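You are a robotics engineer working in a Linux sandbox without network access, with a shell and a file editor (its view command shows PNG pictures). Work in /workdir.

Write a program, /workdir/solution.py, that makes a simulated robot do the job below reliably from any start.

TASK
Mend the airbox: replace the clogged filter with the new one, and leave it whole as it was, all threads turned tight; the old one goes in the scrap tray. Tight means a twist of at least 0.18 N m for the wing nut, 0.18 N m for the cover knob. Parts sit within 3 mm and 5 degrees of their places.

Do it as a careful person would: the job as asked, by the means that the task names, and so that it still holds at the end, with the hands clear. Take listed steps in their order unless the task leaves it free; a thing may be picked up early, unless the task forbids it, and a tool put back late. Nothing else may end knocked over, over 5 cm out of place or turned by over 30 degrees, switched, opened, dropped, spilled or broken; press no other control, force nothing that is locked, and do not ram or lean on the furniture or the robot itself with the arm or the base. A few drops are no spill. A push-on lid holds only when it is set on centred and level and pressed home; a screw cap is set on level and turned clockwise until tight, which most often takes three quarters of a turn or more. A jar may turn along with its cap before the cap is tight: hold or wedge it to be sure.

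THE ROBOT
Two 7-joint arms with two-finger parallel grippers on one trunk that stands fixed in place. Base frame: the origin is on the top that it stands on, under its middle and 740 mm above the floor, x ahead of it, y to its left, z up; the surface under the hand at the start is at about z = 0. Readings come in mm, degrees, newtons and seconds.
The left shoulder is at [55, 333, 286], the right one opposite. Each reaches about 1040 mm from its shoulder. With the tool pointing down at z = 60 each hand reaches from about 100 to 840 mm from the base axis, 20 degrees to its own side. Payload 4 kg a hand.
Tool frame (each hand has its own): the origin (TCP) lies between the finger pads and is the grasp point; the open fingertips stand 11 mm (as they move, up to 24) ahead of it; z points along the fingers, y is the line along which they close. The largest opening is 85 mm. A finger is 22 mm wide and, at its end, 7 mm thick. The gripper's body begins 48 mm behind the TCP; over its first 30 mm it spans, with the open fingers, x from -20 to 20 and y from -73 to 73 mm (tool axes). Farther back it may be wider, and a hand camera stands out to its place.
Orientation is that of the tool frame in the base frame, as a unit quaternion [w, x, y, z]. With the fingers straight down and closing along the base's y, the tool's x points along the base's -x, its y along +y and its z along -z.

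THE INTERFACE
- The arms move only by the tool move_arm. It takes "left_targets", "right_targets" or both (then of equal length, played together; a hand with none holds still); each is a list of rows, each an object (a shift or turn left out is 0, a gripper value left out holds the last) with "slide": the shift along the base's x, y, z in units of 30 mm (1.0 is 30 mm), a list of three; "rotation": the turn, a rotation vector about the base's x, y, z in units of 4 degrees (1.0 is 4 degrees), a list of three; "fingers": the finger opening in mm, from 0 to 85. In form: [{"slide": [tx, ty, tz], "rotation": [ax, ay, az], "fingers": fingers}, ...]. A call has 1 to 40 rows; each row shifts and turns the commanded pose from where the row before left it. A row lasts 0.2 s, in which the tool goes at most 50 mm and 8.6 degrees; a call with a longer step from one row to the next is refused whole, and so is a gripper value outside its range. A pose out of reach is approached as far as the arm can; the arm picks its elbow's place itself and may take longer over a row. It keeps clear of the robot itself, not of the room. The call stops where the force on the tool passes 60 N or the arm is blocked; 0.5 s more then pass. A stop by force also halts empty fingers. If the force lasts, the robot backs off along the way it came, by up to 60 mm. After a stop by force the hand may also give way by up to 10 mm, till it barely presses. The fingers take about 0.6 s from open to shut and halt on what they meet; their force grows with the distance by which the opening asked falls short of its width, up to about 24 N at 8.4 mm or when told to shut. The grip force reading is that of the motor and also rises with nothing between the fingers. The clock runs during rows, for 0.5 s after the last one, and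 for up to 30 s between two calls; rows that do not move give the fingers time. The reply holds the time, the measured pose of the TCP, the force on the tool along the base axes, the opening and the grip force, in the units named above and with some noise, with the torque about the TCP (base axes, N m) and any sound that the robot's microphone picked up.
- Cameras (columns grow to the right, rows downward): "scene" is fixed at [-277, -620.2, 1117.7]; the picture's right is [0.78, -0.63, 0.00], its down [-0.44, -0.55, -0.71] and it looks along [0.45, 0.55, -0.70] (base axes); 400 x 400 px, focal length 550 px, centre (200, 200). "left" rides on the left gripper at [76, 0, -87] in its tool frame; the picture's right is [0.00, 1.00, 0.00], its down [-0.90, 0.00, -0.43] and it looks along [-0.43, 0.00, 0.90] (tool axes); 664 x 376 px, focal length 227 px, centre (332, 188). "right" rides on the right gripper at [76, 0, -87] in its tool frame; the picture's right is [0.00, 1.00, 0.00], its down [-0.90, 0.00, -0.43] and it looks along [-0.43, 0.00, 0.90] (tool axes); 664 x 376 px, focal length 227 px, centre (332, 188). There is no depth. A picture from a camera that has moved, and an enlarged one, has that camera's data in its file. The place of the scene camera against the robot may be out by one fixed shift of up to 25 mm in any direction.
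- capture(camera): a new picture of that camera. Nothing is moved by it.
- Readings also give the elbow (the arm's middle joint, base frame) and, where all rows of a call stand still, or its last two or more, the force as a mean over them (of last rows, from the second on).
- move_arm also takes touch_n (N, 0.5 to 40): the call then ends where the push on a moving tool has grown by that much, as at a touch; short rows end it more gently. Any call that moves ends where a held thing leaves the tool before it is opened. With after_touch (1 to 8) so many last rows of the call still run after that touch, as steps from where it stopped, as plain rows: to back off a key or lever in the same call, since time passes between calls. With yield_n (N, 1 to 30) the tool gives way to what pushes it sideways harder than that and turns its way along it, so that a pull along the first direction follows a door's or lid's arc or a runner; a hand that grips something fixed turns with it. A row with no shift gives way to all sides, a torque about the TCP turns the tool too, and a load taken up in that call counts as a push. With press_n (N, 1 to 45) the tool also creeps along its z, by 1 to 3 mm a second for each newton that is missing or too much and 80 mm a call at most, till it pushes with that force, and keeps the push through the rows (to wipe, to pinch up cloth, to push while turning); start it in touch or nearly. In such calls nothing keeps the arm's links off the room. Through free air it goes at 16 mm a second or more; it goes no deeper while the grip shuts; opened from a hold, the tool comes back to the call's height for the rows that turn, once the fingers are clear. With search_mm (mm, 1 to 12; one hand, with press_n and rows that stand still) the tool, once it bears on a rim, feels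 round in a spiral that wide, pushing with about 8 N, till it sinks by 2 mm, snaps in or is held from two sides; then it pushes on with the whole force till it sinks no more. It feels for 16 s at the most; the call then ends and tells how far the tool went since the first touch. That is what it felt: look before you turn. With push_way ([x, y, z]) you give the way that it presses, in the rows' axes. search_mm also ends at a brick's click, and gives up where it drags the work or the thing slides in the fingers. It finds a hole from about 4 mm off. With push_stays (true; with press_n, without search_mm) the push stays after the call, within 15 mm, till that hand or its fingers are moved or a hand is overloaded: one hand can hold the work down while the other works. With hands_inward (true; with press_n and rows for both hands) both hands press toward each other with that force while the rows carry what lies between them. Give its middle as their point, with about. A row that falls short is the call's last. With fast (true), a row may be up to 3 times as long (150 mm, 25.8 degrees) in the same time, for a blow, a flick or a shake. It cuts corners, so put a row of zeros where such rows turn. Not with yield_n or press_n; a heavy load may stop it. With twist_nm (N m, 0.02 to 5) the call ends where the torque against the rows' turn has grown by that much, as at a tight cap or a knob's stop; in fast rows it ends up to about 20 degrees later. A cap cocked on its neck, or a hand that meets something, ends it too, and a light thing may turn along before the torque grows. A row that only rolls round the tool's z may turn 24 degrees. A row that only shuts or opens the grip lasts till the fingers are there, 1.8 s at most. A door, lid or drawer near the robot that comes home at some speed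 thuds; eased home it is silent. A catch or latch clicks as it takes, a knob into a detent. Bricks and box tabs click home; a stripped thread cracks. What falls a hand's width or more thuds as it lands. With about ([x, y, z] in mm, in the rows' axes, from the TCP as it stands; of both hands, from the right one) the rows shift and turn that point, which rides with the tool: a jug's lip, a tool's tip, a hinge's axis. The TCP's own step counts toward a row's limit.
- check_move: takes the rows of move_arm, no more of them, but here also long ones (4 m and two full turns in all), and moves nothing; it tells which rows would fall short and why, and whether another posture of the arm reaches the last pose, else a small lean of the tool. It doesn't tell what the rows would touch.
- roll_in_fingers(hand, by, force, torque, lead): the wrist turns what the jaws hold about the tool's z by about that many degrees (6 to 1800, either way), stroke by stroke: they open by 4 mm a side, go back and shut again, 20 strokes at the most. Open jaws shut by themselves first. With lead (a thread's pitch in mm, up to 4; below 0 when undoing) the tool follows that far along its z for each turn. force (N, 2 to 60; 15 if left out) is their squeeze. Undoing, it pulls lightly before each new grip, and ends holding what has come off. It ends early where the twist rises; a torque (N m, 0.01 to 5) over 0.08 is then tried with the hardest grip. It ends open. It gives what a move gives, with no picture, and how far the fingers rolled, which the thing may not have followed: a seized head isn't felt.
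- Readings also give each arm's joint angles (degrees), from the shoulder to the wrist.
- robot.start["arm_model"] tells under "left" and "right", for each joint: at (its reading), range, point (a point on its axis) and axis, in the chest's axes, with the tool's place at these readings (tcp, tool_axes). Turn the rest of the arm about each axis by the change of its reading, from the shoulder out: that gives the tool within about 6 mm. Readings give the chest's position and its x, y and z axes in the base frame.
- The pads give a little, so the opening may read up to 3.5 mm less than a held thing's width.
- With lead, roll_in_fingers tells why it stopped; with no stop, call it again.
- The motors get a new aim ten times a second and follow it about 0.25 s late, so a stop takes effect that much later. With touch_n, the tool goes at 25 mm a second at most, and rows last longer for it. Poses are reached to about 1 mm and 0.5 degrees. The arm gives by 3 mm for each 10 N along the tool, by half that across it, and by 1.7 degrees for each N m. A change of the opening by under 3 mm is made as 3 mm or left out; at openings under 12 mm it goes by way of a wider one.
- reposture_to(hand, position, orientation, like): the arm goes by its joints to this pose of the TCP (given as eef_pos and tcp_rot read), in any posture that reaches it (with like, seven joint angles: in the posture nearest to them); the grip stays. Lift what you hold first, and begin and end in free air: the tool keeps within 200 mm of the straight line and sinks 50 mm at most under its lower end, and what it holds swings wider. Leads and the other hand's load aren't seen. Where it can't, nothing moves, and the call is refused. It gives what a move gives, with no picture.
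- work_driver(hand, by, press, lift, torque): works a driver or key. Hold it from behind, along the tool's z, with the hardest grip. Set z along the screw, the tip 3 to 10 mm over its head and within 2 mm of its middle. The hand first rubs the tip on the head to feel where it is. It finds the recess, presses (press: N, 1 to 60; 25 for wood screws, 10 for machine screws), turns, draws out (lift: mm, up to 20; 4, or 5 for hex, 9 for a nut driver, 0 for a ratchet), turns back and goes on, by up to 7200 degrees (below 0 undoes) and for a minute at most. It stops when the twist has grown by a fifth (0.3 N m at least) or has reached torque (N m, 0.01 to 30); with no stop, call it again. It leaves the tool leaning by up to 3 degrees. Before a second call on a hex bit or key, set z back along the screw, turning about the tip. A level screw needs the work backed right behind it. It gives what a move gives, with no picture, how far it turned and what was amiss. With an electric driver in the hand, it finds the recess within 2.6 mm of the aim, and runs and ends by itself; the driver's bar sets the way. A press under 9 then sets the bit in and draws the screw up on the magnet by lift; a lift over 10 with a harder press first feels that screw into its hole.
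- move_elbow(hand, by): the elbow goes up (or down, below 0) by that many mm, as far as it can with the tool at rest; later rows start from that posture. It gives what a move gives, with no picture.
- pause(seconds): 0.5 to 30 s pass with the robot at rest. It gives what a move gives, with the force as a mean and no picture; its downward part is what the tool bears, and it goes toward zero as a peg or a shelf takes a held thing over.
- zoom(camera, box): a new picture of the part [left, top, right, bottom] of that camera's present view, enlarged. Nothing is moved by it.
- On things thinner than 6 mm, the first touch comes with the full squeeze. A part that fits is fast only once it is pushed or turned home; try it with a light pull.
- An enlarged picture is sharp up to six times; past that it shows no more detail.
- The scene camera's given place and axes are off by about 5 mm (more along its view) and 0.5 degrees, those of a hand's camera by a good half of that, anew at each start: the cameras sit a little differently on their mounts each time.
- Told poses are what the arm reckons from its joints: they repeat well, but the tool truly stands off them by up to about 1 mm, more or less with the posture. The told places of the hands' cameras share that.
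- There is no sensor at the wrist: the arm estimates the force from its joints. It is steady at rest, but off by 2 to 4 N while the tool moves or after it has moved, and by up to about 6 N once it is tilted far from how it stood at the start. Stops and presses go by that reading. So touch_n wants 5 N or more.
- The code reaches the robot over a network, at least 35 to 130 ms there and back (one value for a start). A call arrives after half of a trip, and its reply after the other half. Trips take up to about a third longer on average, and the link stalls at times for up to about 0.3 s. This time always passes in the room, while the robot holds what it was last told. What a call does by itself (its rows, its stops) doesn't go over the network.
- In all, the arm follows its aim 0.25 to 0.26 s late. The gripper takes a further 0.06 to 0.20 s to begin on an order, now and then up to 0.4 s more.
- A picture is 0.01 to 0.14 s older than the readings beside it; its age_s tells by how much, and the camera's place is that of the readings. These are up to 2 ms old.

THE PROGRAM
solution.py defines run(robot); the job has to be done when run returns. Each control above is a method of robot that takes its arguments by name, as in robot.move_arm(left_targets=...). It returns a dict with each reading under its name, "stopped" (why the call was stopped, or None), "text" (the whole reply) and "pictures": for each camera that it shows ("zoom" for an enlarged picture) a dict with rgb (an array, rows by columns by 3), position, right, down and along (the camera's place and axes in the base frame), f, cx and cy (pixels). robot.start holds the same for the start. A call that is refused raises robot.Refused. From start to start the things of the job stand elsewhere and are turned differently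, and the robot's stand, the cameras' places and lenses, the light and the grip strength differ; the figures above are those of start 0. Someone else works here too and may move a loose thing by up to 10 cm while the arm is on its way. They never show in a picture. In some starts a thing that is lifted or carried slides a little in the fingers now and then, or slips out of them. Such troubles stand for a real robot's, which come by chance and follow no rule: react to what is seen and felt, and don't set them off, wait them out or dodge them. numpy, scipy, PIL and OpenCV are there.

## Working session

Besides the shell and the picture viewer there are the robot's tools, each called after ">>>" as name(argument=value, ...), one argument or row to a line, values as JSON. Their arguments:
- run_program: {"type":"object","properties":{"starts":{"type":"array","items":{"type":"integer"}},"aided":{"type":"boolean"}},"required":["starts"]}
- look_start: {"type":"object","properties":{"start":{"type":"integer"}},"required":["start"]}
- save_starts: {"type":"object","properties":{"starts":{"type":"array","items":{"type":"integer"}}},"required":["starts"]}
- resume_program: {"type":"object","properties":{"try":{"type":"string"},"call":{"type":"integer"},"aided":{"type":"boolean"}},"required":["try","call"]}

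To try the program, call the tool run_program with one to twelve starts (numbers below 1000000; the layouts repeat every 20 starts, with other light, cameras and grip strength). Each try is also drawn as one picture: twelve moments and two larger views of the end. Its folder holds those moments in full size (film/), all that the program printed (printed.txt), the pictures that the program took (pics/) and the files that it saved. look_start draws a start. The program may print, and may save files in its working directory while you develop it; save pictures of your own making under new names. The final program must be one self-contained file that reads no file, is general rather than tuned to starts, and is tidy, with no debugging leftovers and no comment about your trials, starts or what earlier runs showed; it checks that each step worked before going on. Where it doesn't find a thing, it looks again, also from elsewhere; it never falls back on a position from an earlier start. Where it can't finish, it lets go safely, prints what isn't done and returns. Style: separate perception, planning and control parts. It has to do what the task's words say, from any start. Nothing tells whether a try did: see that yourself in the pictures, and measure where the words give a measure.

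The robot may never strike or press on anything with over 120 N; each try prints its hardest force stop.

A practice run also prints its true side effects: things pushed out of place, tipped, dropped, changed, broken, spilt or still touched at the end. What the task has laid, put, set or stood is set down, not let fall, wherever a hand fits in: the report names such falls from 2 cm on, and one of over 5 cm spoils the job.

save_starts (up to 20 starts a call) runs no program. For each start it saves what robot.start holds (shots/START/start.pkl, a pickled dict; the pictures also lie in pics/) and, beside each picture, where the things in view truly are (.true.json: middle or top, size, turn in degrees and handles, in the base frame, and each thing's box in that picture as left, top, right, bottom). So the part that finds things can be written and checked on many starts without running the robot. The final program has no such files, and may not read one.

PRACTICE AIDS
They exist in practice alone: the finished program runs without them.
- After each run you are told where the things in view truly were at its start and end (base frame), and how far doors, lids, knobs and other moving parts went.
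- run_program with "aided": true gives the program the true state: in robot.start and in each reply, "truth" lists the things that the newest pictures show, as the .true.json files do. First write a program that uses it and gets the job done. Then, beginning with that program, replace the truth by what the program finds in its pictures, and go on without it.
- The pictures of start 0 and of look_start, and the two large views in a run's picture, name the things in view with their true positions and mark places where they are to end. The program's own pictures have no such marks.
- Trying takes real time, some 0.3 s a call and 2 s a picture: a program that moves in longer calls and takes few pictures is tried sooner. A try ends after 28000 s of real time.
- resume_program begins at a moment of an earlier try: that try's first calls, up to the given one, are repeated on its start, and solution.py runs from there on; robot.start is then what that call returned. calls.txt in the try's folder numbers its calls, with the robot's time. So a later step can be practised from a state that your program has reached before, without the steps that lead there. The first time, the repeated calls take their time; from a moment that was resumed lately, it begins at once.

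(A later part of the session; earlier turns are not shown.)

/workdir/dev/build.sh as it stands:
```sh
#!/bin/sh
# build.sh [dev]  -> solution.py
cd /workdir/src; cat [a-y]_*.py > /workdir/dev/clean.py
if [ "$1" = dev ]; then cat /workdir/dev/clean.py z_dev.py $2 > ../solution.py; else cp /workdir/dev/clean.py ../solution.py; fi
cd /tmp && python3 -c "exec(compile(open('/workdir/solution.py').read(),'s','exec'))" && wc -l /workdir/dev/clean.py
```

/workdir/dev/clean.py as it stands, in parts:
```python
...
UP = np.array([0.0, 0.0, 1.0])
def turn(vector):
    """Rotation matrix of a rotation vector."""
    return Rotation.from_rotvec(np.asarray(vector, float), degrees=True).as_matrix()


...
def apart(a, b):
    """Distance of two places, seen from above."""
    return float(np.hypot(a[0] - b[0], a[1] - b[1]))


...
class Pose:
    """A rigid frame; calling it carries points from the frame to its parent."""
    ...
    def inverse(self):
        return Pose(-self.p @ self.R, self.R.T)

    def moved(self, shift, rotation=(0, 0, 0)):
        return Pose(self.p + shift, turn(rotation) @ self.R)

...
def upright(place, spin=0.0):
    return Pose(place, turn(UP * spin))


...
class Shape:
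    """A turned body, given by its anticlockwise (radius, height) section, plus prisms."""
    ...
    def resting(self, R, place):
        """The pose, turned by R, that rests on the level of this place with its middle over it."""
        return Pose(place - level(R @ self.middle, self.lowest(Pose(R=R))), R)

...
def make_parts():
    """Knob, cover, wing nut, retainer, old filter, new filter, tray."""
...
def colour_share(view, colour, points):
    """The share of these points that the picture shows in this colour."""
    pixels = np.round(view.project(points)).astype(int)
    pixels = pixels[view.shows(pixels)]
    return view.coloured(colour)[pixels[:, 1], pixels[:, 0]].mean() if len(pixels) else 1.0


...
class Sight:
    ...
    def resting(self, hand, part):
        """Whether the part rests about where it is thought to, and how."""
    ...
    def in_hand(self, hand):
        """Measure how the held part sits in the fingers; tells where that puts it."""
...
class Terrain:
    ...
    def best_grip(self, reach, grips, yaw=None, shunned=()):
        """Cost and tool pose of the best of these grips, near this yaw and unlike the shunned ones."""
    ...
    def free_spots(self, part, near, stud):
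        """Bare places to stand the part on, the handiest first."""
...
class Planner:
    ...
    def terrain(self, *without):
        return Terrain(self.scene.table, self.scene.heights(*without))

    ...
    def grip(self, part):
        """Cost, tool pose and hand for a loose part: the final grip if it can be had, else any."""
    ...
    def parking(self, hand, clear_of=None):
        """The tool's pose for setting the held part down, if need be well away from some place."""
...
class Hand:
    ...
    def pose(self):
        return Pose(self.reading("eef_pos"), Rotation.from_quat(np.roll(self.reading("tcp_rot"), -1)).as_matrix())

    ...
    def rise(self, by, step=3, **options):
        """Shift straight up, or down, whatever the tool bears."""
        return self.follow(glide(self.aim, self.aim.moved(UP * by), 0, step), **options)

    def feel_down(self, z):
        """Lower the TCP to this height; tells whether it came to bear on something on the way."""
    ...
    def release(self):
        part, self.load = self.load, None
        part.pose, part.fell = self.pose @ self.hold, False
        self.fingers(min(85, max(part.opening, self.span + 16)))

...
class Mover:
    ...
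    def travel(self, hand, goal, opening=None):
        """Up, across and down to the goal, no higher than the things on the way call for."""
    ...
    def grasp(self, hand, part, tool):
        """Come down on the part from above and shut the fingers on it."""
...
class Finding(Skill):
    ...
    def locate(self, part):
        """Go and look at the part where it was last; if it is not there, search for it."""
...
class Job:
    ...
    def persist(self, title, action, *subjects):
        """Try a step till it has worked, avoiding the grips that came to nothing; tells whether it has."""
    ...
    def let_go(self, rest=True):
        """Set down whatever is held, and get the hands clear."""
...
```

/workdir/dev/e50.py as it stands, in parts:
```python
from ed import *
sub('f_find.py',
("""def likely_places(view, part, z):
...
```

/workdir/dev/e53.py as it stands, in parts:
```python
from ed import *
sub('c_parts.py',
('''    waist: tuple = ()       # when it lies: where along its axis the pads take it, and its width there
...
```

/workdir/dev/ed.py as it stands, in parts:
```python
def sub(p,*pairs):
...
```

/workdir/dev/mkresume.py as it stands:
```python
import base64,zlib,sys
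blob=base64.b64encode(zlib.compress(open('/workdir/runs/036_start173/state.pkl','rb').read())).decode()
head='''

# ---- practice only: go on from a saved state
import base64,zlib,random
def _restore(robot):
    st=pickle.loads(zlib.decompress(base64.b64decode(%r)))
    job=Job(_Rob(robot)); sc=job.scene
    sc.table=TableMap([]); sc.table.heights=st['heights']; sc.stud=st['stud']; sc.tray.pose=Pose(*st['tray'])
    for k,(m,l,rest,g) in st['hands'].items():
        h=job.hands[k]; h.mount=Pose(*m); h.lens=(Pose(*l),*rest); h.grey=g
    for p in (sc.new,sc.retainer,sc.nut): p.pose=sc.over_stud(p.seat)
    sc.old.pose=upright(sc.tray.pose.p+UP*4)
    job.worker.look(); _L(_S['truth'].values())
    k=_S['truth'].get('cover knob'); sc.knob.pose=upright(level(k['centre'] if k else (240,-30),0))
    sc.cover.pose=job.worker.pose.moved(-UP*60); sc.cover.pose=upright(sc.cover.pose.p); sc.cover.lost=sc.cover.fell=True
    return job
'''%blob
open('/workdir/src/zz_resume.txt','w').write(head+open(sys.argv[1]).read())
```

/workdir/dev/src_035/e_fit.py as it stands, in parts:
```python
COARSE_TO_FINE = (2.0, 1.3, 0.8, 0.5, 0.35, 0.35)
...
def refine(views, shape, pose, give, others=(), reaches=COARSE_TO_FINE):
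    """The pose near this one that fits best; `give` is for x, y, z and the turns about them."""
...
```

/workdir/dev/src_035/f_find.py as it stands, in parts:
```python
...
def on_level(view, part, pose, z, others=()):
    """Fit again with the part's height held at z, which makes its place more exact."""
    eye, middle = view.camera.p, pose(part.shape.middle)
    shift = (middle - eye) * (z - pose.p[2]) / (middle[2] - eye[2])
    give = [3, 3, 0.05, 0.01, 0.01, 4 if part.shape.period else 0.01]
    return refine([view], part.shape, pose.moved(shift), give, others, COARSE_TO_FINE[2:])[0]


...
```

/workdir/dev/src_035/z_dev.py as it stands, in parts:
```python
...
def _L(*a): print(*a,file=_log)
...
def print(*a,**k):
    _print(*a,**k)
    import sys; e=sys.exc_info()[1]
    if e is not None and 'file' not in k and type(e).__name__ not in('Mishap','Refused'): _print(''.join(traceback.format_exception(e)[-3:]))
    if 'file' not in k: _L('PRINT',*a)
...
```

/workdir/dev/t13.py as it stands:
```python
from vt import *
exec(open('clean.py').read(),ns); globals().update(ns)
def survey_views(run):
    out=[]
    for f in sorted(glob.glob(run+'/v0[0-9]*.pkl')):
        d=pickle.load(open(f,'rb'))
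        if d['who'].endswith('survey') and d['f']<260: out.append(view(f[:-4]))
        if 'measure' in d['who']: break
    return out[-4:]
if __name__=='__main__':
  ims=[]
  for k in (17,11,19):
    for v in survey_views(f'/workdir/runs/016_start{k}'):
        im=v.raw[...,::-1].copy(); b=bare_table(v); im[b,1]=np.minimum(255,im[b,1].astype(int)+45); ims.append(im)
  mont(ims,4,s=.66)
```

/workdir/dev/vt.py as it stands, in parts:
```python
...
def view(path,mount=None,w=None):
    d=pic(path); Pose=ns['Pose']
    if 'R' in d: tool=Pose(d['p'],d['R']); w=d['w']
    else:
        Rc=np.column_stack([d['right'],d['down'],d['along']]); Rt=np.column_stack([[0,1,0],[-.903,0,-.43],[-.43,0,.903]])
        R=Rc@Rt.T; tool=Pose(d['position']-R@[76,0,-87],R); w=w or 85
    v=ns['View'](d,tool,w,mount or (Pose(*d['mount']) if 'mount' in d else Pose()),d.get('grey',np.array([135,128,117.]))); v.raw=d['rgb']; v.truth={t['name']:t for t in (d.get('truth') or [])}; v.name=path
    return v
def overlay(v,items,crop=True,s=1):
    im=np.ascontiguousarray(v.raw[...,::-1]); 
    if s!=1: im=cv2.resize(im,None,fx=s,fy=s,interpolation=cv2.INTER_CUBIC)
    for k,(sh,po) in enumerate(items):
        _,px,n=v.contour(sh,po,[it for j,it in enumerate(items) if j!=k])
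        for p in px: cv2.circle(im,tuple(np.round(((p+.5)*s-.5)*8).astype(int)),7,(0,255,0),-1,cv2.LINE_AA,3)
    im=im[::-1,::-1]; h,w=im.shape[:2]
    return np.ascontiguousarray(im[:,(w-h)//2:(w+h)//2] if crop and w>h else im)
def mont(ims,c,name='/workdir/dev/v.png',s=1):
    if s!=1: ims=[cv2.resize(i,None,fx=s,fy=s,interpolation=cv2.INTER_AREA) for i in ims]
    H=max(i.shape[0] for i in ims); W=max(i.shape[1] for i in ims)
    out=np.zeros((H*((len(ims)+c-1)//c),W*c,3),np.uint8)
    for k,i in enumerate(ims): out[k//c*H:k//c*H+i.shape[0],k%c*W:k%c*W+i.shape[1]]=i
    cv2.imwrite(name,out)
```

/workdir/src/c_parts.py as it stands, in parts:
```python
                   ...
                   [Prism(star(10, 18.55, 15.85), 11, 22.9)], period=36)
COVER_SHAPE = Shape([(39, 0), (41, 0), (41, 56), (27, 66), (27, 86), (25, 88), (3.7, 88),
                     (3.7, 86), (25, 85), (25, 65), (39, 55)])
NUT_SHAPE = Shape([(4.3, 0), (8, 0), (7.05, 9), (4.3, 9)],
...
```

View /workdir/dev/v.png

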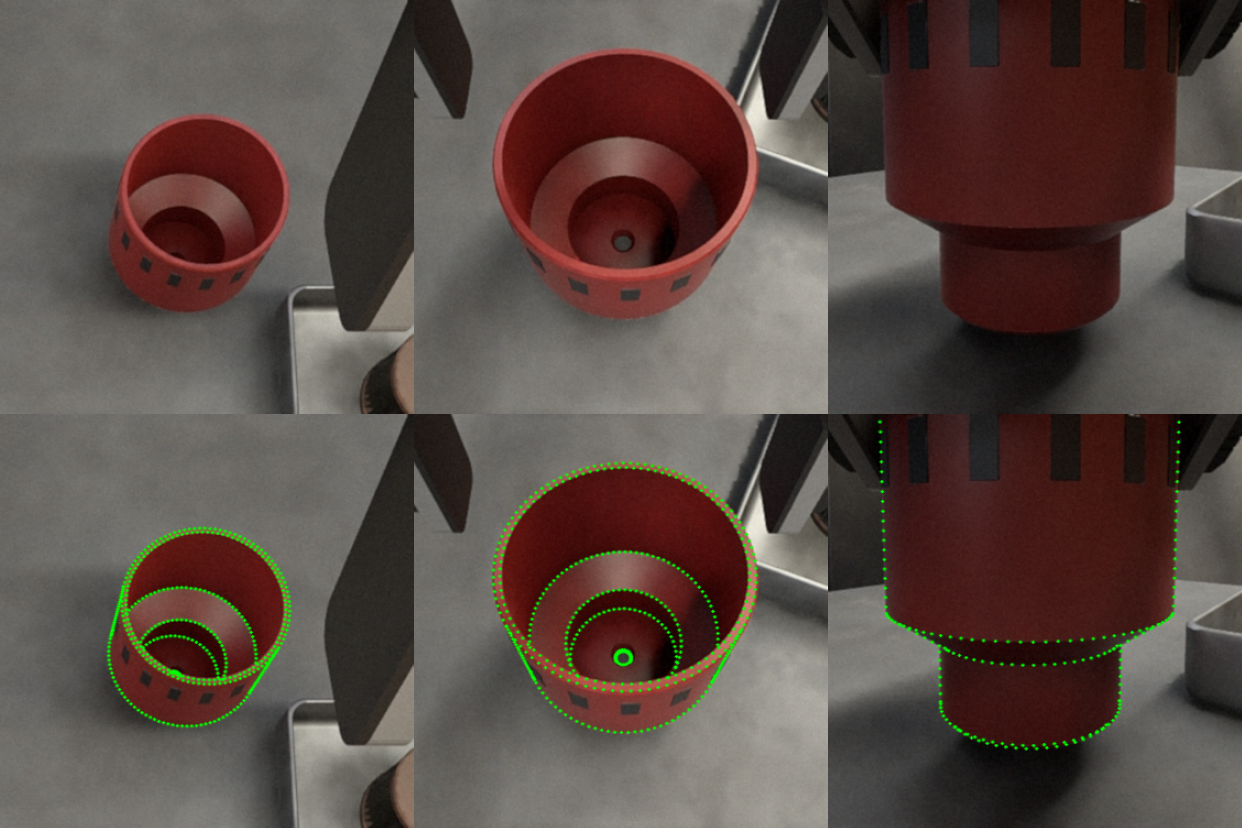

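```bash
cd /workdir/dev && cat > t39.py <<'EOF'
from t13 import *
run='/workdir/runs/037_start173/'
vs=[view(run+'v%03d'%n) for n in (34,49,94)]
def shape(q):
    r1,z1,r2,z2,z3,h=q
    return Shape([(r1,0),(41,0),(41,56),(27,66),(27,86),(25,88),(h,88),(h,z3),(r2,z3),(r2,z2),(r1,z1)])
def score(q,show=False):
    sh=shape(q); t=0
    for v in vs:
        p,m=refine([v],sh,Pose(np.array([455.4,-99.4,88.]),turn([180,0,0])),[3,3,.05,.01,.01,.01],(),COARSE_TO_FINE[1:]); t+=m*(3 if v is vs[-1] else 1)
        if show: print(p.p,m)
    return t/5
q=np.array([38,55,24,64,85,3.7]); best=score(q,True); print(best)
for step in (1,.5,.25):
  for it in range(2):
    for k in range(6):
        for s in (step,-step):
            while True:
                c=q.copy(); c[k]+=s; sc=score(c)
                if sc>best+1e-3: q,best=c,sc
                else: break
  print(q,best)
score(q,True)
EOF
python3 t39.py; cat ../src/e_fit.py | sed -n 1,200p
```

```text
[ 454.14525796 -101.35202965   87.99157998] 0.31221745569150017
[ 455.61490842 -101.28453997   87.99301852] 0.4568793801715641
[ 454.07962579 -100.52707237   87.97615031] 0.44202730444867694
0.41903574984181907
[38.  54.  24.  65.  86.   3.7] 0.4764296903718301
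[38.  54.  24.  64.5 86.   3.7] 0.48353937153061255
[37.75 53.75 24.   64.5  86.    3.7 ] 0.5087998380037597
[ 454.00036892 -101.52416566   87.99484245] 0.4689559564106831
[ 455.72778755 -101.2940608    88.00096321] 0.5801079321339663
[ 454.0317954  -100.56592568   88.00535917] 0.49831176715804754


COARSE_TO_FINE = (2.0, 1.3, 0.8, 0.5, 0.35, 0.35)


def align(arrange, give, reaches=COARSE_TO_FINE):
    """Pull models onto the edges in some pictures; gives the state and the share of edges met.

    arrange(state) lists (view, mount, shape, pose, others); `give` says how far each entry
    of the state is expected to stray from zero.
    """
    give = np.asarray(give, float)
    state, met = np.zeros(len(give)), 0.0
    for reach in reaches:
        nudged = [arrange(state + 0.01 * step) for step in np.eye(len(give))]
        slopes, gaps, merits = [], [], []
        for k, (view, mount, shape, pose, others) in enumerate(arrange(state)):
            view.camera = view.told @ mount
            points, pixels, normals = view.contour(shape, pose, others)
            if len(points) == 0:
                continue
            scale = view.scale(pose(shape.middle))
            offsets, merit = view.edges_near(pixels, normals, max(1.5, reach * scale))
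            moved = [view.project(terms[k][3](points), view.told @ terms[k][1]) for terms in nudged]
            slopes.append(((np.array(moved) - pixels) * normals).sum(2).T / (0.01 * scale))
            gaps.append(offsets / scale)
            merits.append(merit)
        if not gaps:
            return state, 0.0
        slopes, gaps, merits = np.vstack(slopes), np.concatenate(gaps), np.concatenate(merits)
        step = np.zeros(len(give))
        for spread in reach * np.array([1.0, 0.6, 0.4, 0.3]):
            weights = merits / (1 + ((gaps - slopes @ step) / spread) ** 2) / (1.2 * reach) ** 2
            normal = slopes.T @ (slopes * weights[:, None]) + np.diag(give ** -2.0)
            step = np.linalg.solve(normal, slopes.T @ (weights * gaps) - state / give ** 2)
        state += step
        met = np.mean(merits * np.exp(-((gaps - slopes @ step) / reach) ** 2))
    return state, met


def refine(views, shape, pose, give, others=(), reaches=COARSE_TO_FINE):
    """The pose near this one that fits best; `give` is for x, y, z and the turns about them."""
    mounts = [view.told.inverse() @ view.camera for view in views]

    def arrange(state):
        moved = pose.moved(state[:3], state[3:])
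        return [(view, mount, shape, moved, others) for view, mount in zip(views, mounts)]

    state, met = align(arrange, give, reaches)
    return pose.moved(state[:3], state[3:]), met


def edge_maps(view, tolerance):
    """For each of twelve directions, how clear an edge lies within so many pixels."""
    gx, gy = view.slopes
    xx, xy, yy = (gx * gx).mean(2), (gx * gy).mean(2), (gy * gy).mean(2)
    direction = np.degrees(np.arctan2(2 * xy, xx - yy)) / 2
    clear = np.maximum(view.steepness - 2.5 * view.grain, 0)
    clear = clear / (clear + 3 * view.grain)
    maps = [cv2.dilate(clear * np.clip(1.5 - np.abs(wrap(direction - angle, 180)) / 14, 0, 1), disc(tolerance))
            for angle in range(0, 180, 15)]
    return np.array([cv2.GaussianBlur(m.astype(np.float32), (0, 0), 0.4 + tolerance / 3) for m in maps])


def sweep(view, shape, poses, radius, others=()):
    """Slide each pose level within the radius; gives (score, best place) for each, best first."""
    scale = view.scale(poses[0].p)
    step = max(1.0, 1.5 / scale, radius / 25)
    maps = edge_maps(view, 0.55 * step * scale)
    grid = np.mgrid[-radius:radius + step:step, -radius:radius + step:step, 0:1].reshape(3, -1).T
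    grid = grid[np.linalg.norm(grid, axis=1) <= radius]
    found = []
    for pose in poses:
        points, _, normals = view.contour(shape, pose, others)
        if len(points) < 20:
            continue
        some = np.linspace(0, len(points) - 1, 160).astype(int)
        bins = np.round(np.arctan2(normals[some, 1], normals[some, 0]) * 12 / np.pi).astype(int) % 12
        pixels = np.round(view.project(pose(points[some]) + grid[:, None])).astype(int)
        shown = view.shows(pixels)
        pixels *= shown[..., None]
        scores = (maps[bins, pixels[..., 1], pixels[..., 0]] * shown).mean(1)
        found.append((scores.max(), pose.moved(grid[scores.argmax()])))
    return sorted(found, key=lambda item: -item[0])
```

```bash
cd /workdir/dev && cat > e54.py <<'EOF'
from ed import *
sub('c_parts.py',
('''COVER_SHAPE = Shape([(39, 0), (41, 0), (41, 56), (27, 66), (27, 86), (25, 88), (3.7, 88),
                     (3.7, 86), (25, 85), (25, 65), (39, 55)])''',
'''COVER_SHAPE = Shape([(37.8, 0), (41, 0), (41, 56), (27, 66), (27, 86), (25, 88), (3.7, 88),
                     (3.7, 86), (24, 86), (24, 64.5), (37.8, 53.8)])'''))
sub('f_find.py',('''    """Fit again with the part's height held at z, which makes its place more exact."""
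    eye, middle = view.camera.p, pose(part.shape.middle)
''','''    """Fit again with the part's height held at z, which makes its place more exact if it is seen from above."""
    eye, middle = view.camera.p, pose(part.shape.middle)
    if eye[2] - middle[2] < 0.4 * apart(eye, middle):
        return pose
'''))
EOF
python3 e54.py && cat > body2.txt <<'EOF'
def run(robot):
    job=_restore(robot); job.TRIES=3; sc=job.scene; part=sc.cover; rng=random.Random(1); pl=job.planner
    sc.knob.pose=upright(np.array([219,-10,0.]))
    part.pose=Pose(np.array([455,-100,88.]),turn([180,0,0])); part.lost=False
    def cycle():
        job.finding.locate(part); _L('FOUND',part.middle,part.pose.tilt)
        if part.pose.tilt<168: print('not inverted',part.pose.tilt); return
        cost,tool,h=pl.grip(part); job.mover.grasp(h,part,tool); h.rise(12,step=4); job.sight.in_hand(h)
        goal=pl.parking(h); job.mover.travel(h,goal.moved(UP*60)); p=job.sight.in_hand(h)
        print('held %s cost %.0f lean %.0f -> tilt %.0f lean %.0f'%(h.side,cost,180-tool.tilt,p.tilt,180-goal.tilt))
        ter=pl.terrain(part); spots=ter.free_spots(part,sc.stud,sc.stud)[:150]
        for _ in range(100):
            spot=rng.choice(spots)
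            c,t=ter.best_grip(h.reach,[(0,part.shape.resting(turn(UP*a)@turn([180,0,0]),spot)@h.hold.inverse(),85) for a in range(0,360,20)])
            if c<15: break
        job.mover.travel(h,t.moved(UP*40)); h.feel_down(t.p[2]-3); h.release(); h.rise(60,step=10); print('put at',spot)
    for n in range(6):
        job.persist('cycle',cycle)
        if part.pose.tilt<168: break
    t0=job.worker.readings['time_s']
    job.TRIES=6; print('final',job.persist('ready',job.lay_ready,part),part.pose.tilt,job.worker.readings['time_s']-t0)
    job.let_go()
EOF
cd .. && python3 dev/mkresume.py dev/body2.txt && dev/build.sh dev zz_resume.txt
```

```text
2121 /workdir/dev/clean.py
```

>>> resume_program(
  try="035_start173",
  call=590,
  aided=true,
)

```text
start 173: the program ran to its end; ended at 1285 s after 159 calls; force stops 0; side effects: none; picture: runs/038_start173/film.png
truly, at the start (base frame, mm): new filter middle [357.0, 176.0, 25.0], turned -155.0 degrees; airbox cover middle [250.0, 150.0, 80.0], turned -90.0 degrees; cover knob middle [250.0, 150.0, 136.0], turned -90.0 degrees; scrap tray top [370.0, -230.0, 4.0], turned -90.0 degrees; leaflet middle [586.0, 350.0, 133.0], turned -111.0 degrees; ball bearing middle [290.0, -90.0, 7.0], turned -85.0 degrees; spray can middle [690.0, 650.0, 98.0], turned -100.0 degrees; scrap tray middle [370.0, -230.0, 15.0], turned -90.0 degrees
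truly, at the end (base frame, mm): new filter middle [250.0, 150.0, 61.0], turned -146.0 degrees; filter retainer middle [251.0, 150.0, 92.0], turned 90.0 degrees; airbox cover middle [361.0, 10.0, 44.0], turned -147.0 degrees; wing nut middle [250.0, 150.0, 107.0], turned 143.0 degrees; cover knob middle [220.0, -10.0, 12.0], turned -90.0 degrees; clogged filter middle [371.0, -228.0, 29.0], turned -165.0 degrees; scrap tray top [370.0, -230.0, 4.0], turned -90.0 degrees; scrap tray middle [370.0, -230.0, 15.0], turned -90.0 degrees
held right cost 24 lean 60 -> tilt 48 lean 72
put at [320.  10.   0.]
cycle: it is not to be seen in the fingers
clearing the right hand: it is not to be seen in the fingers
not inverted 114.6711574043212
ready: it slipped out of the fingers
ready: it slipped out of the fingers
final True 0.42131878156137 167.30000000000018
```

```bash
cd /workdir/runs/038_start173 && grep -v "scan cover met 0\.[0-2]\|NOTICE\|let_go>" log.txt | sed 's/put_on>//; s/ E \[[^]]*\]//; s/lay_ready>make_handy>//; s/F \[[^]]*\] Mz [^ ]* //; s/col 0.* T/T/' | cut -c1-200 | sed -n '2,75p'
```

```text
#2 t989 r cycle>locate>inspect>travel>cross 6 [ 455.3 -100.6  191.3] yaw -60 w 76.3 J [  9.  30. -32.  94.  17.  61.  74.] 
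#4 t990 r cycle>locate>inspect>travel>cross 2 [ 454.5 -100.8  133.7] yaw -60 w 76.3 J [ 11.  35. -29.  98.  21.  52.  71.] 
   v003 fit_resting cycle>locate>inspect>resting cover met 0.55 [ 454.3  -100.58   43.51] tilt 179.7 spin -103 col 0.85 2.3s
   v003 on_level cycle>locate>inspect>resting cover met [0.53] [ 453.98 -100.23   88.11] tilt 179.7 spin -103 col 0.85 0.0s
FOUND [ 454.12 -100.41   44.11] 179.70444328728945
#6 t998 r cycle>grasp>travel>cross 12 [451.8 -99.7 121.8] yaw -30 w 85.1 J [ 68.  46.   3. 116.  73.  61.  20.] 
#7 t999 r cycle>grasp>move 1 [451.9 -99.5 121.8] yaw -30 w 85.1 J [ 68.  46.   3. 116.  73.  61.  20.] 
#8 t1002 r cycle>grasp>feel_down>rise 11 [452.  -99.8  80.1] yaw -30 w 85.1 J [ 69.  52.   4. 116.  76.  59.  14.] 
#9 t1004 r cycle>grasp>close>fingers 3 [451.9 -99.5  80. ] yaw -30 w 82.1 J [ 69.  52.   4. 116.  76.  59.  14.] 
#10 t1005 r cycle>rise 3 [451.9 -99.5  92.1] yaw -30 w 82.1 J [ 69.  51.   4. 116.  75.  60.  16.] 
   v004 recognise cycle>in_hand cover met [0.54, 0.23, 0.18] [ 453.16 -100.57   99.63] tilt 179.4 spin 5 T [454.0, -101.0, 56.0] [12.0, 100.0] 138.0 180 0.2s
   v004 on_level cycle>in_hand cover met [] [ 453.16 -100.57   99.63] tilt 179.7 spin 5 T [454.0, -101.0, 56.0] [12.0, 100.0] 138.0 180 0.0s
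#12 t1007 r cycle>travel>rise 1 [451.8 -99.5  95.5] yaw -30 w 82.1 J [ 69.  50.   3. 116.  75.  60.  16.] 
#13 t1010 r cycle>travel>cross 11 [438.7 -35.8  96.4] yaw -52 w 82.1 J [ 18.  41. -32.  96.  27.  50.  67.] 
#14 t1013 r cycle>travel>cross 10 [434.4 -14.9  96.9] yaw -60 w 82.1 J [-25.  86. -65.  87.   0.  57. 108.] 
   v005 recognise cycle>in_hand cover met [0.6, 0.21, 0.16] [435.81 -18.47  89.66] tilt 48.3 spin 162 T [420.0, 10.0, 119.0] [54.0, 185.0] -43.0 48 0.2s
PRINT held right cost 24 lean 60 -> tilt 48 lean 72
#16 t1019 r cycle>travel>cross 10 [429.4 -13.5  97.8] yaw -68 w 82.1 J [ 58.  39.  28.  96. -22.  50.  91.] 
#17 t1021 r cycle>travel>cross 10 [380.1  -5.5 108.2] yaw -145 w 82.1 J [ 76.  40.  48. 102. -36.  54.  23.] 
#18 t1024 r cycle>travel>cross 10 [331.    3.8 117.7] yaw 138 w 82.1 J [ 93.  46.  70. 107. -49.  64. -46.] 
#19 t1029 r cycle>travel>cross 10 [322.1   6.3 119.6] yaw 122 w 82.1 J [ 16.  48.   1. 112. -64.  68. -20.] 
#20 t1032 r cycle>feel_down>rise 11 [321.3   6.3  80.1] yaw 122 w 82.1 J [ 15.  53.   0. 112. -66.  65. -15.] stopped in row 11 (right hand): the force on the tool changed by as much as was asked; the
#21 t1033 r cycle>feel_down>rise 1 [321.4   6.4  80. ] yaw 122 w 82.1 J [ 15.  53.   0. 112. -66.  66. -16.] 
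#22 t1034 r cycle>feel_down>rise 1 [321.4   6.4  80. ] yaw 122 w 82.1 J [ 15.  53.   0. 112. -66.  66. -16.] 
#23 t1035 r cycle>release>fingers 3 [321.6   6.2  79.8] yaw 122 w 85.1 J [ 15.  53.   0. 112. -66.  66. -16.] 
#24 t1037 r cycle>rise 6 [321.3   5.9 140. ] yaw 122 w 85.1 J [ 15.  45.   1. 112. -63.  69. -23.] 
PRINT put at [320.  10.   0.]
#25 t1040 r cycle>locate>inspect>travel>cross 11 [321.5   6.4 145.8] yaw 146 w 76.3 J [ 65.  27.  18. 105. -11.  50. -75.] 
#26 t1042 r cycle>locate>inspect>travel>cross 11 [321.3   7.7 169.1] yaw -126 w 76.3 J [ 50.  25.  -3. 102.   2.  53.  -0.] 
#27 t1045 r cycle>locate>inspect>travel>cross 11 [321.7   7.8 192. ] yaw -39 w 76.3 J [ 34.  26. -26.  99.  13.  58.  77.] 
#29 t1046 r cycle>locate>inspect>travel>cross 2 [321.8   9.1 133.2] yaw -39 w 76.3 J [ 37.  30. -22. 104.  15.  49.  74.] 
   v007 fit_resting cycle>locate>inspect>resting cover met 0.55 [320.02   8.68  43.84] tilt 179.6 spin 23 col 0.86 2.3s
   v007 on_level cycle>locate>inspect>resting cover met [0.54] [319.64   8.79  88.15] tilt 179.6 spin 24 col 0.86 0.0s
FOUND [319.92   8.75  44.15] 179.62884607214394
#31 t1055 r cycle>grasp>travel>cross 12 [322.2   6.  122.4] yaw -69 w 85.1 J [-26.  67. -62. 121. -14.  21. 110.] 
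#32 t1059 r cycle>grasp>move 1 [321.9   5.9 122.1] yaw -69 w 85.1 J [  6.  46. -11. 122. -72.  55. 163.] 
#33 t1062 r cycle>grasp>feel_down>rise 11 [322.3   6.1  80.5] yaw -69 w 85.1 J [  6.  52. -10. 121. -76.  54. 170.] 
#34 t1063 r cycle>grasp>close>fingers 3 [322.4   6.   80.8] yaw -69 w 82.1 J [  6.  52. -10. 121. -76.  54. 170.] 
#35 t1064 r cycle>rise 3 [321.4   5.6  92.4] yaw -69 w 82.1 J [  6.  50. -10. 122. -75.  54. 168.] 
   v008 recognise cycle>in_hand cover met [0.58, 0.57, 0.28] [320.02   8.58  99.68] tilt 179.8 spin -114 T [320.0, 9.0, 56.0] [12.0, 100.0] -70.0 180 0.3s
   v008 on_level cycle>in_hand cover met [0.48] [320.18   8.56  99.74] tilt 179.7 spin -113 T [320.0, 9.0, 56.0] [12.0, 100.0] -70.0 180 0.0s
#37 t1067 r cycle>travel>rise 1 [321.6   5.9  95.7] yaw -69 w 82.1 J [  6.  50. -10. 122. -74.  54. 168.] 
#38 t1070 r cycle>travel>cross 7 [355.9  24.5 100. ] yaw -69 w 82.1 J [ 70.  37.  35. 104. -36.  48.  95.] 
#39 t1072 r cycle>travel>cross 7 [388.8  43.3 104.2] yaw -69 w 82.1 J [87. 70. 51. 61. -6. 90. 62.] 
   v009 recognise cycle>in_hand cover met [0.28, 0.09, 0.03] NONE T [402.0, 9.0, 111.0] [58.0, 164.0] 113.0 72 0.3s
   v009 recognise cycle>in_hand cover met [0.1, 0.12, 0.1] NONE T [402.0, 9.0, 111.0] [58.0, 164.0] 113.0 72 0.4s
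   v009 recognise cycle>in_hand cover met [0.05, 0.06, 0.05] NONE T [402.0, 9.0, 111.0] [58.0, 164.0] 113.0 72 0.3s
PRINT cycle: it is not to be seen in the fingers
PRINT clearing the right hand: it is not to be seen in the fingers
#53 t1094 r cycle>locate>inspect>travel>cross 9 [402.1  10.6 192.6] yaw -48 w 76.3 J [46. 29.  2. 89. -1. 61. 88.] 
#55 t1095 r cycle>locate>inspect>travel>cross 2 [402.6  10.5 134.5] yaw -48 w 76.3 J [45. 34.  1. 94. -1. 52. 88.] 
   v013 fit_resting cycle>locate>inspect>resting cover met 0.15 [408.47  -3.08  42.52] tilt 88.6 spin -81 T [411.0, -13.0, 42.0] [-14.0, 98.0] -71.0 115 2.4s
#57 t1098 r cycle>locate>sightings>travel>cross 3 [387.1  49.9 261.1] yaw -60 w 85.1 J [ 44.  26.   1.  82. -11.  70.  81.] 
   v015 fit_resting cycle>locate>sightings>scan cover met 0.51 [411.12 -14.55  39.99] tilt 114.6 spin -73 T [411.0, -13.0, 42.0] [-14.0, 98.0] -71.0 115 3.3s
#60 t1103 r cycle>locate>inspect>travel>cross 3 [412.1 -14.5 189.5] yaw -58 w 76.3 J [44. 28.  3. 92. -2. 60. 82.] 
#62 t1105 r cycle>locate>inspect>travel>cross 2 [412.3 -13.5 131.2] yaw -58 w 76.3 J [44. 33.  4. 96. -3. 51. 83.] 
   v017 fit_resting cycle>locate>inspect>resting cover met 0.52 [410.9  -13.45  41.19] tilt 114.7 spin -73 T [411.0, -13.0, 42.0] [-14.0, 98.0] -71.0 115 2.5s
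   v017 on_level cycle>locate>inspect>resting cover met [0.37] [398.68  24.98  60.62] tilt 114.7 spin -73 T [411.0, -13.0, 42.0] [-14.0, 98.0] -71.0 115 0.0s
FOUND [410.75 -13.14  42.25] 114.6711574043212
PRINT not inverted 114.6711574043212
#64 t1108 r lay_ready>locate>inspect>travel>cross 2 [411.8 -12.8 192.2] yaw -58 w 76.3 J [44. 28.  4. 91. -2. 61. 82.] 
#66 t1110 r lay_ready>locate>inspect>travel>cross 2 [412.4 -12.  133.9] yaw -58 w 76.3 J [45. 33.  4. 96. -3. 52. 83.] 
   v019 fit_resting lay_ready>locate>inspect>resting cover met 0.5 [410.65 -13.54  40.99] tilt 114.8 spin -73 T [411.0, -13.0, 42.0] [-14.0, 98.0] -71.0 115 2.5s
   v019 on_level lay_ready>locate>inspect>resting cover met [0.32] [398.45  24.87  60.68] tilt 114.8 spin -73 T [411.0, -13.0, 42.0] [-14.0, 98.0] -71.0 115 0.0s
#68 t1115 r carry_aside>grasp>travel>cross 9 [423.5 -51.  126.8] yaw -72 w 76.3 J [ -9.  46. -23. 107. -47.  50. 137.] 
#69 t1118 r carry_aside>grasp>travel>feel_down>rise 13 [423.4 -51.5  77.4] yaw -72 w 76.3 J [-10.  53. -24. 107. -48.  46. 142.] 
#70 t1119 r carry_aside>grasp>move 1 [423.4 -51.5  77.6] yaw -72 w 76.3 J [-10.  53. -24. 107. -48.  46. 142.] 
#71 t1122 r carry_aside>grasp>feel_down>rise 11 [423.7 -51.   35.3] yaw -72 w 76.3 J [ -9.  59. -23. 106. -49.  42. 147.] 
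#72 t1123 r carry_aside>grasp>close>fingers 3 [423.8 -51.   35.4] yaw -72 w 53.9 J [ -9.  58. -23. 106. -49.  42. 146.] 
#73 t1124 r carry_aside>rise 3 [423.5 -51.3  47.6] yaw -72 w 53.9 J [ -9.  57. -23. 107. -49.  43. 145.] 
   v020 recognise carry_aside>in_hand cover met [0.57, 0.58, 0.26] [397.8   26.78  72.03] tilt 114.4 spin -73 T [410.0, -11.0, 54.0] [-2.0, 110.0] -71.0 115 0.3s
   v020 on_level carry_aside>in_hand cover met [0.55] [397.77  26.65  72.72] tilt 114.7 spin -73 T [410.0, -11.0, 54.0] [-2.0, 110.0] -71.0 115 0.0s
#75 t1127 r carry_aside>park>travel>rise 3 [422.9 -50.7 110.9] yaw -72 w 0.0 J [ -9.  48. -23. 107. -48.  49. 139.] stopped in row 3 (right hand): the held thing left the tool; the commanded pose is n
PRINT ready: it slipped out of the fingers
```

```bash
cd /workdir/dev && cat > t40.py <<'EOF'
from t13 import *
run='/workdir/runs/038_start173/'
cover=make_parts()[1]; ims=[]
v8=view(run+'v008'); p8=Pose(*pickle.load(open(run+'r008.pkl','rb'))['pose']); hold=v8.tool.inverse()@p8
for n in (5,8,9):
    v=view(run+'v%03d'%n); r=pickle.load(open(run+'r%03d.pkl'%n,'rb'))['pose']
    pose=Pose(*r) if r else v.tool@hold
    ims+= [overlay(v,[]),overlay(v,[(cover.shape,pose)])]
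    print(n,pose.p,pose.tilt,refine([v],cover.shape,pose,[3,3,3,3,3,3])[1],colour_share(v,cover.colour,pose(cover.shape.bulk)))
mont(ims[::2]+ims[1::2],3,s=.9)
EOF
python3 t40.py
```

```text
5 [435.80911037 -18.46944841  89.65527305] 48.31695555917158 0.6066610064051379 0.906871609403255
8 [320.17572289   8.55685155  99.74166885] 179.6784539391397 0.5757548927356916 0.8129370629370629
9 [386.79618822  48.57773241  98.39207745] 72.04628790681379 0.28189814171240757 0.8217391304347826
```

View /workdir/dev/v.png

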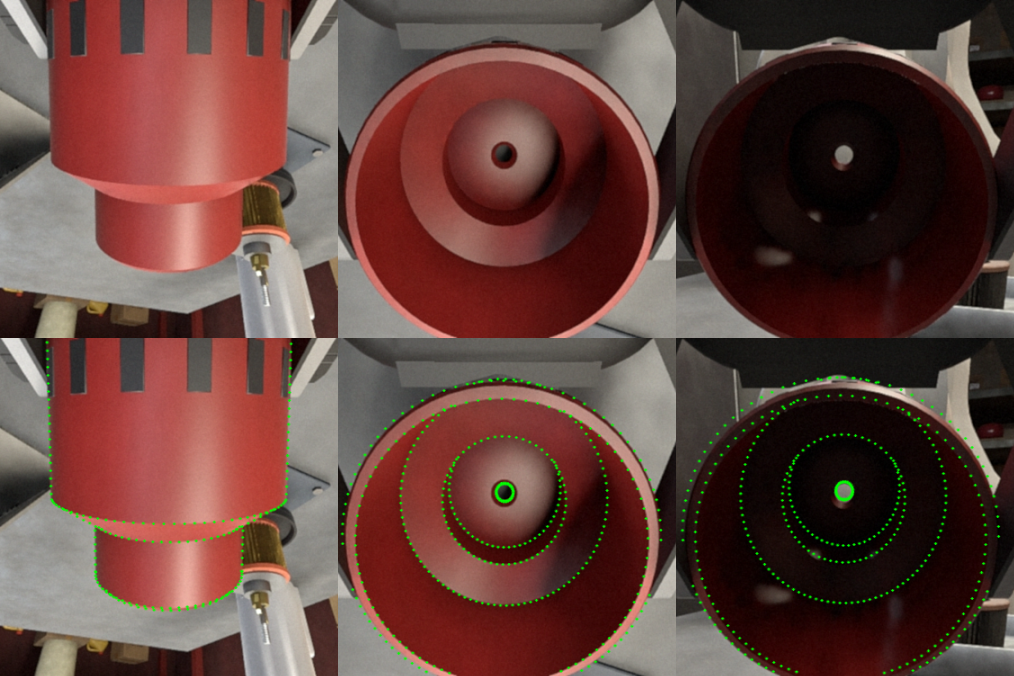

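```bash
cd /workdir && dev/build.sh && python3 dev/unused.py | grep -v free; awk 'length>120' solution.py | wc -l
```

```text
2121 /workdir/dev/clean.py
unused []
undefined []
0
```

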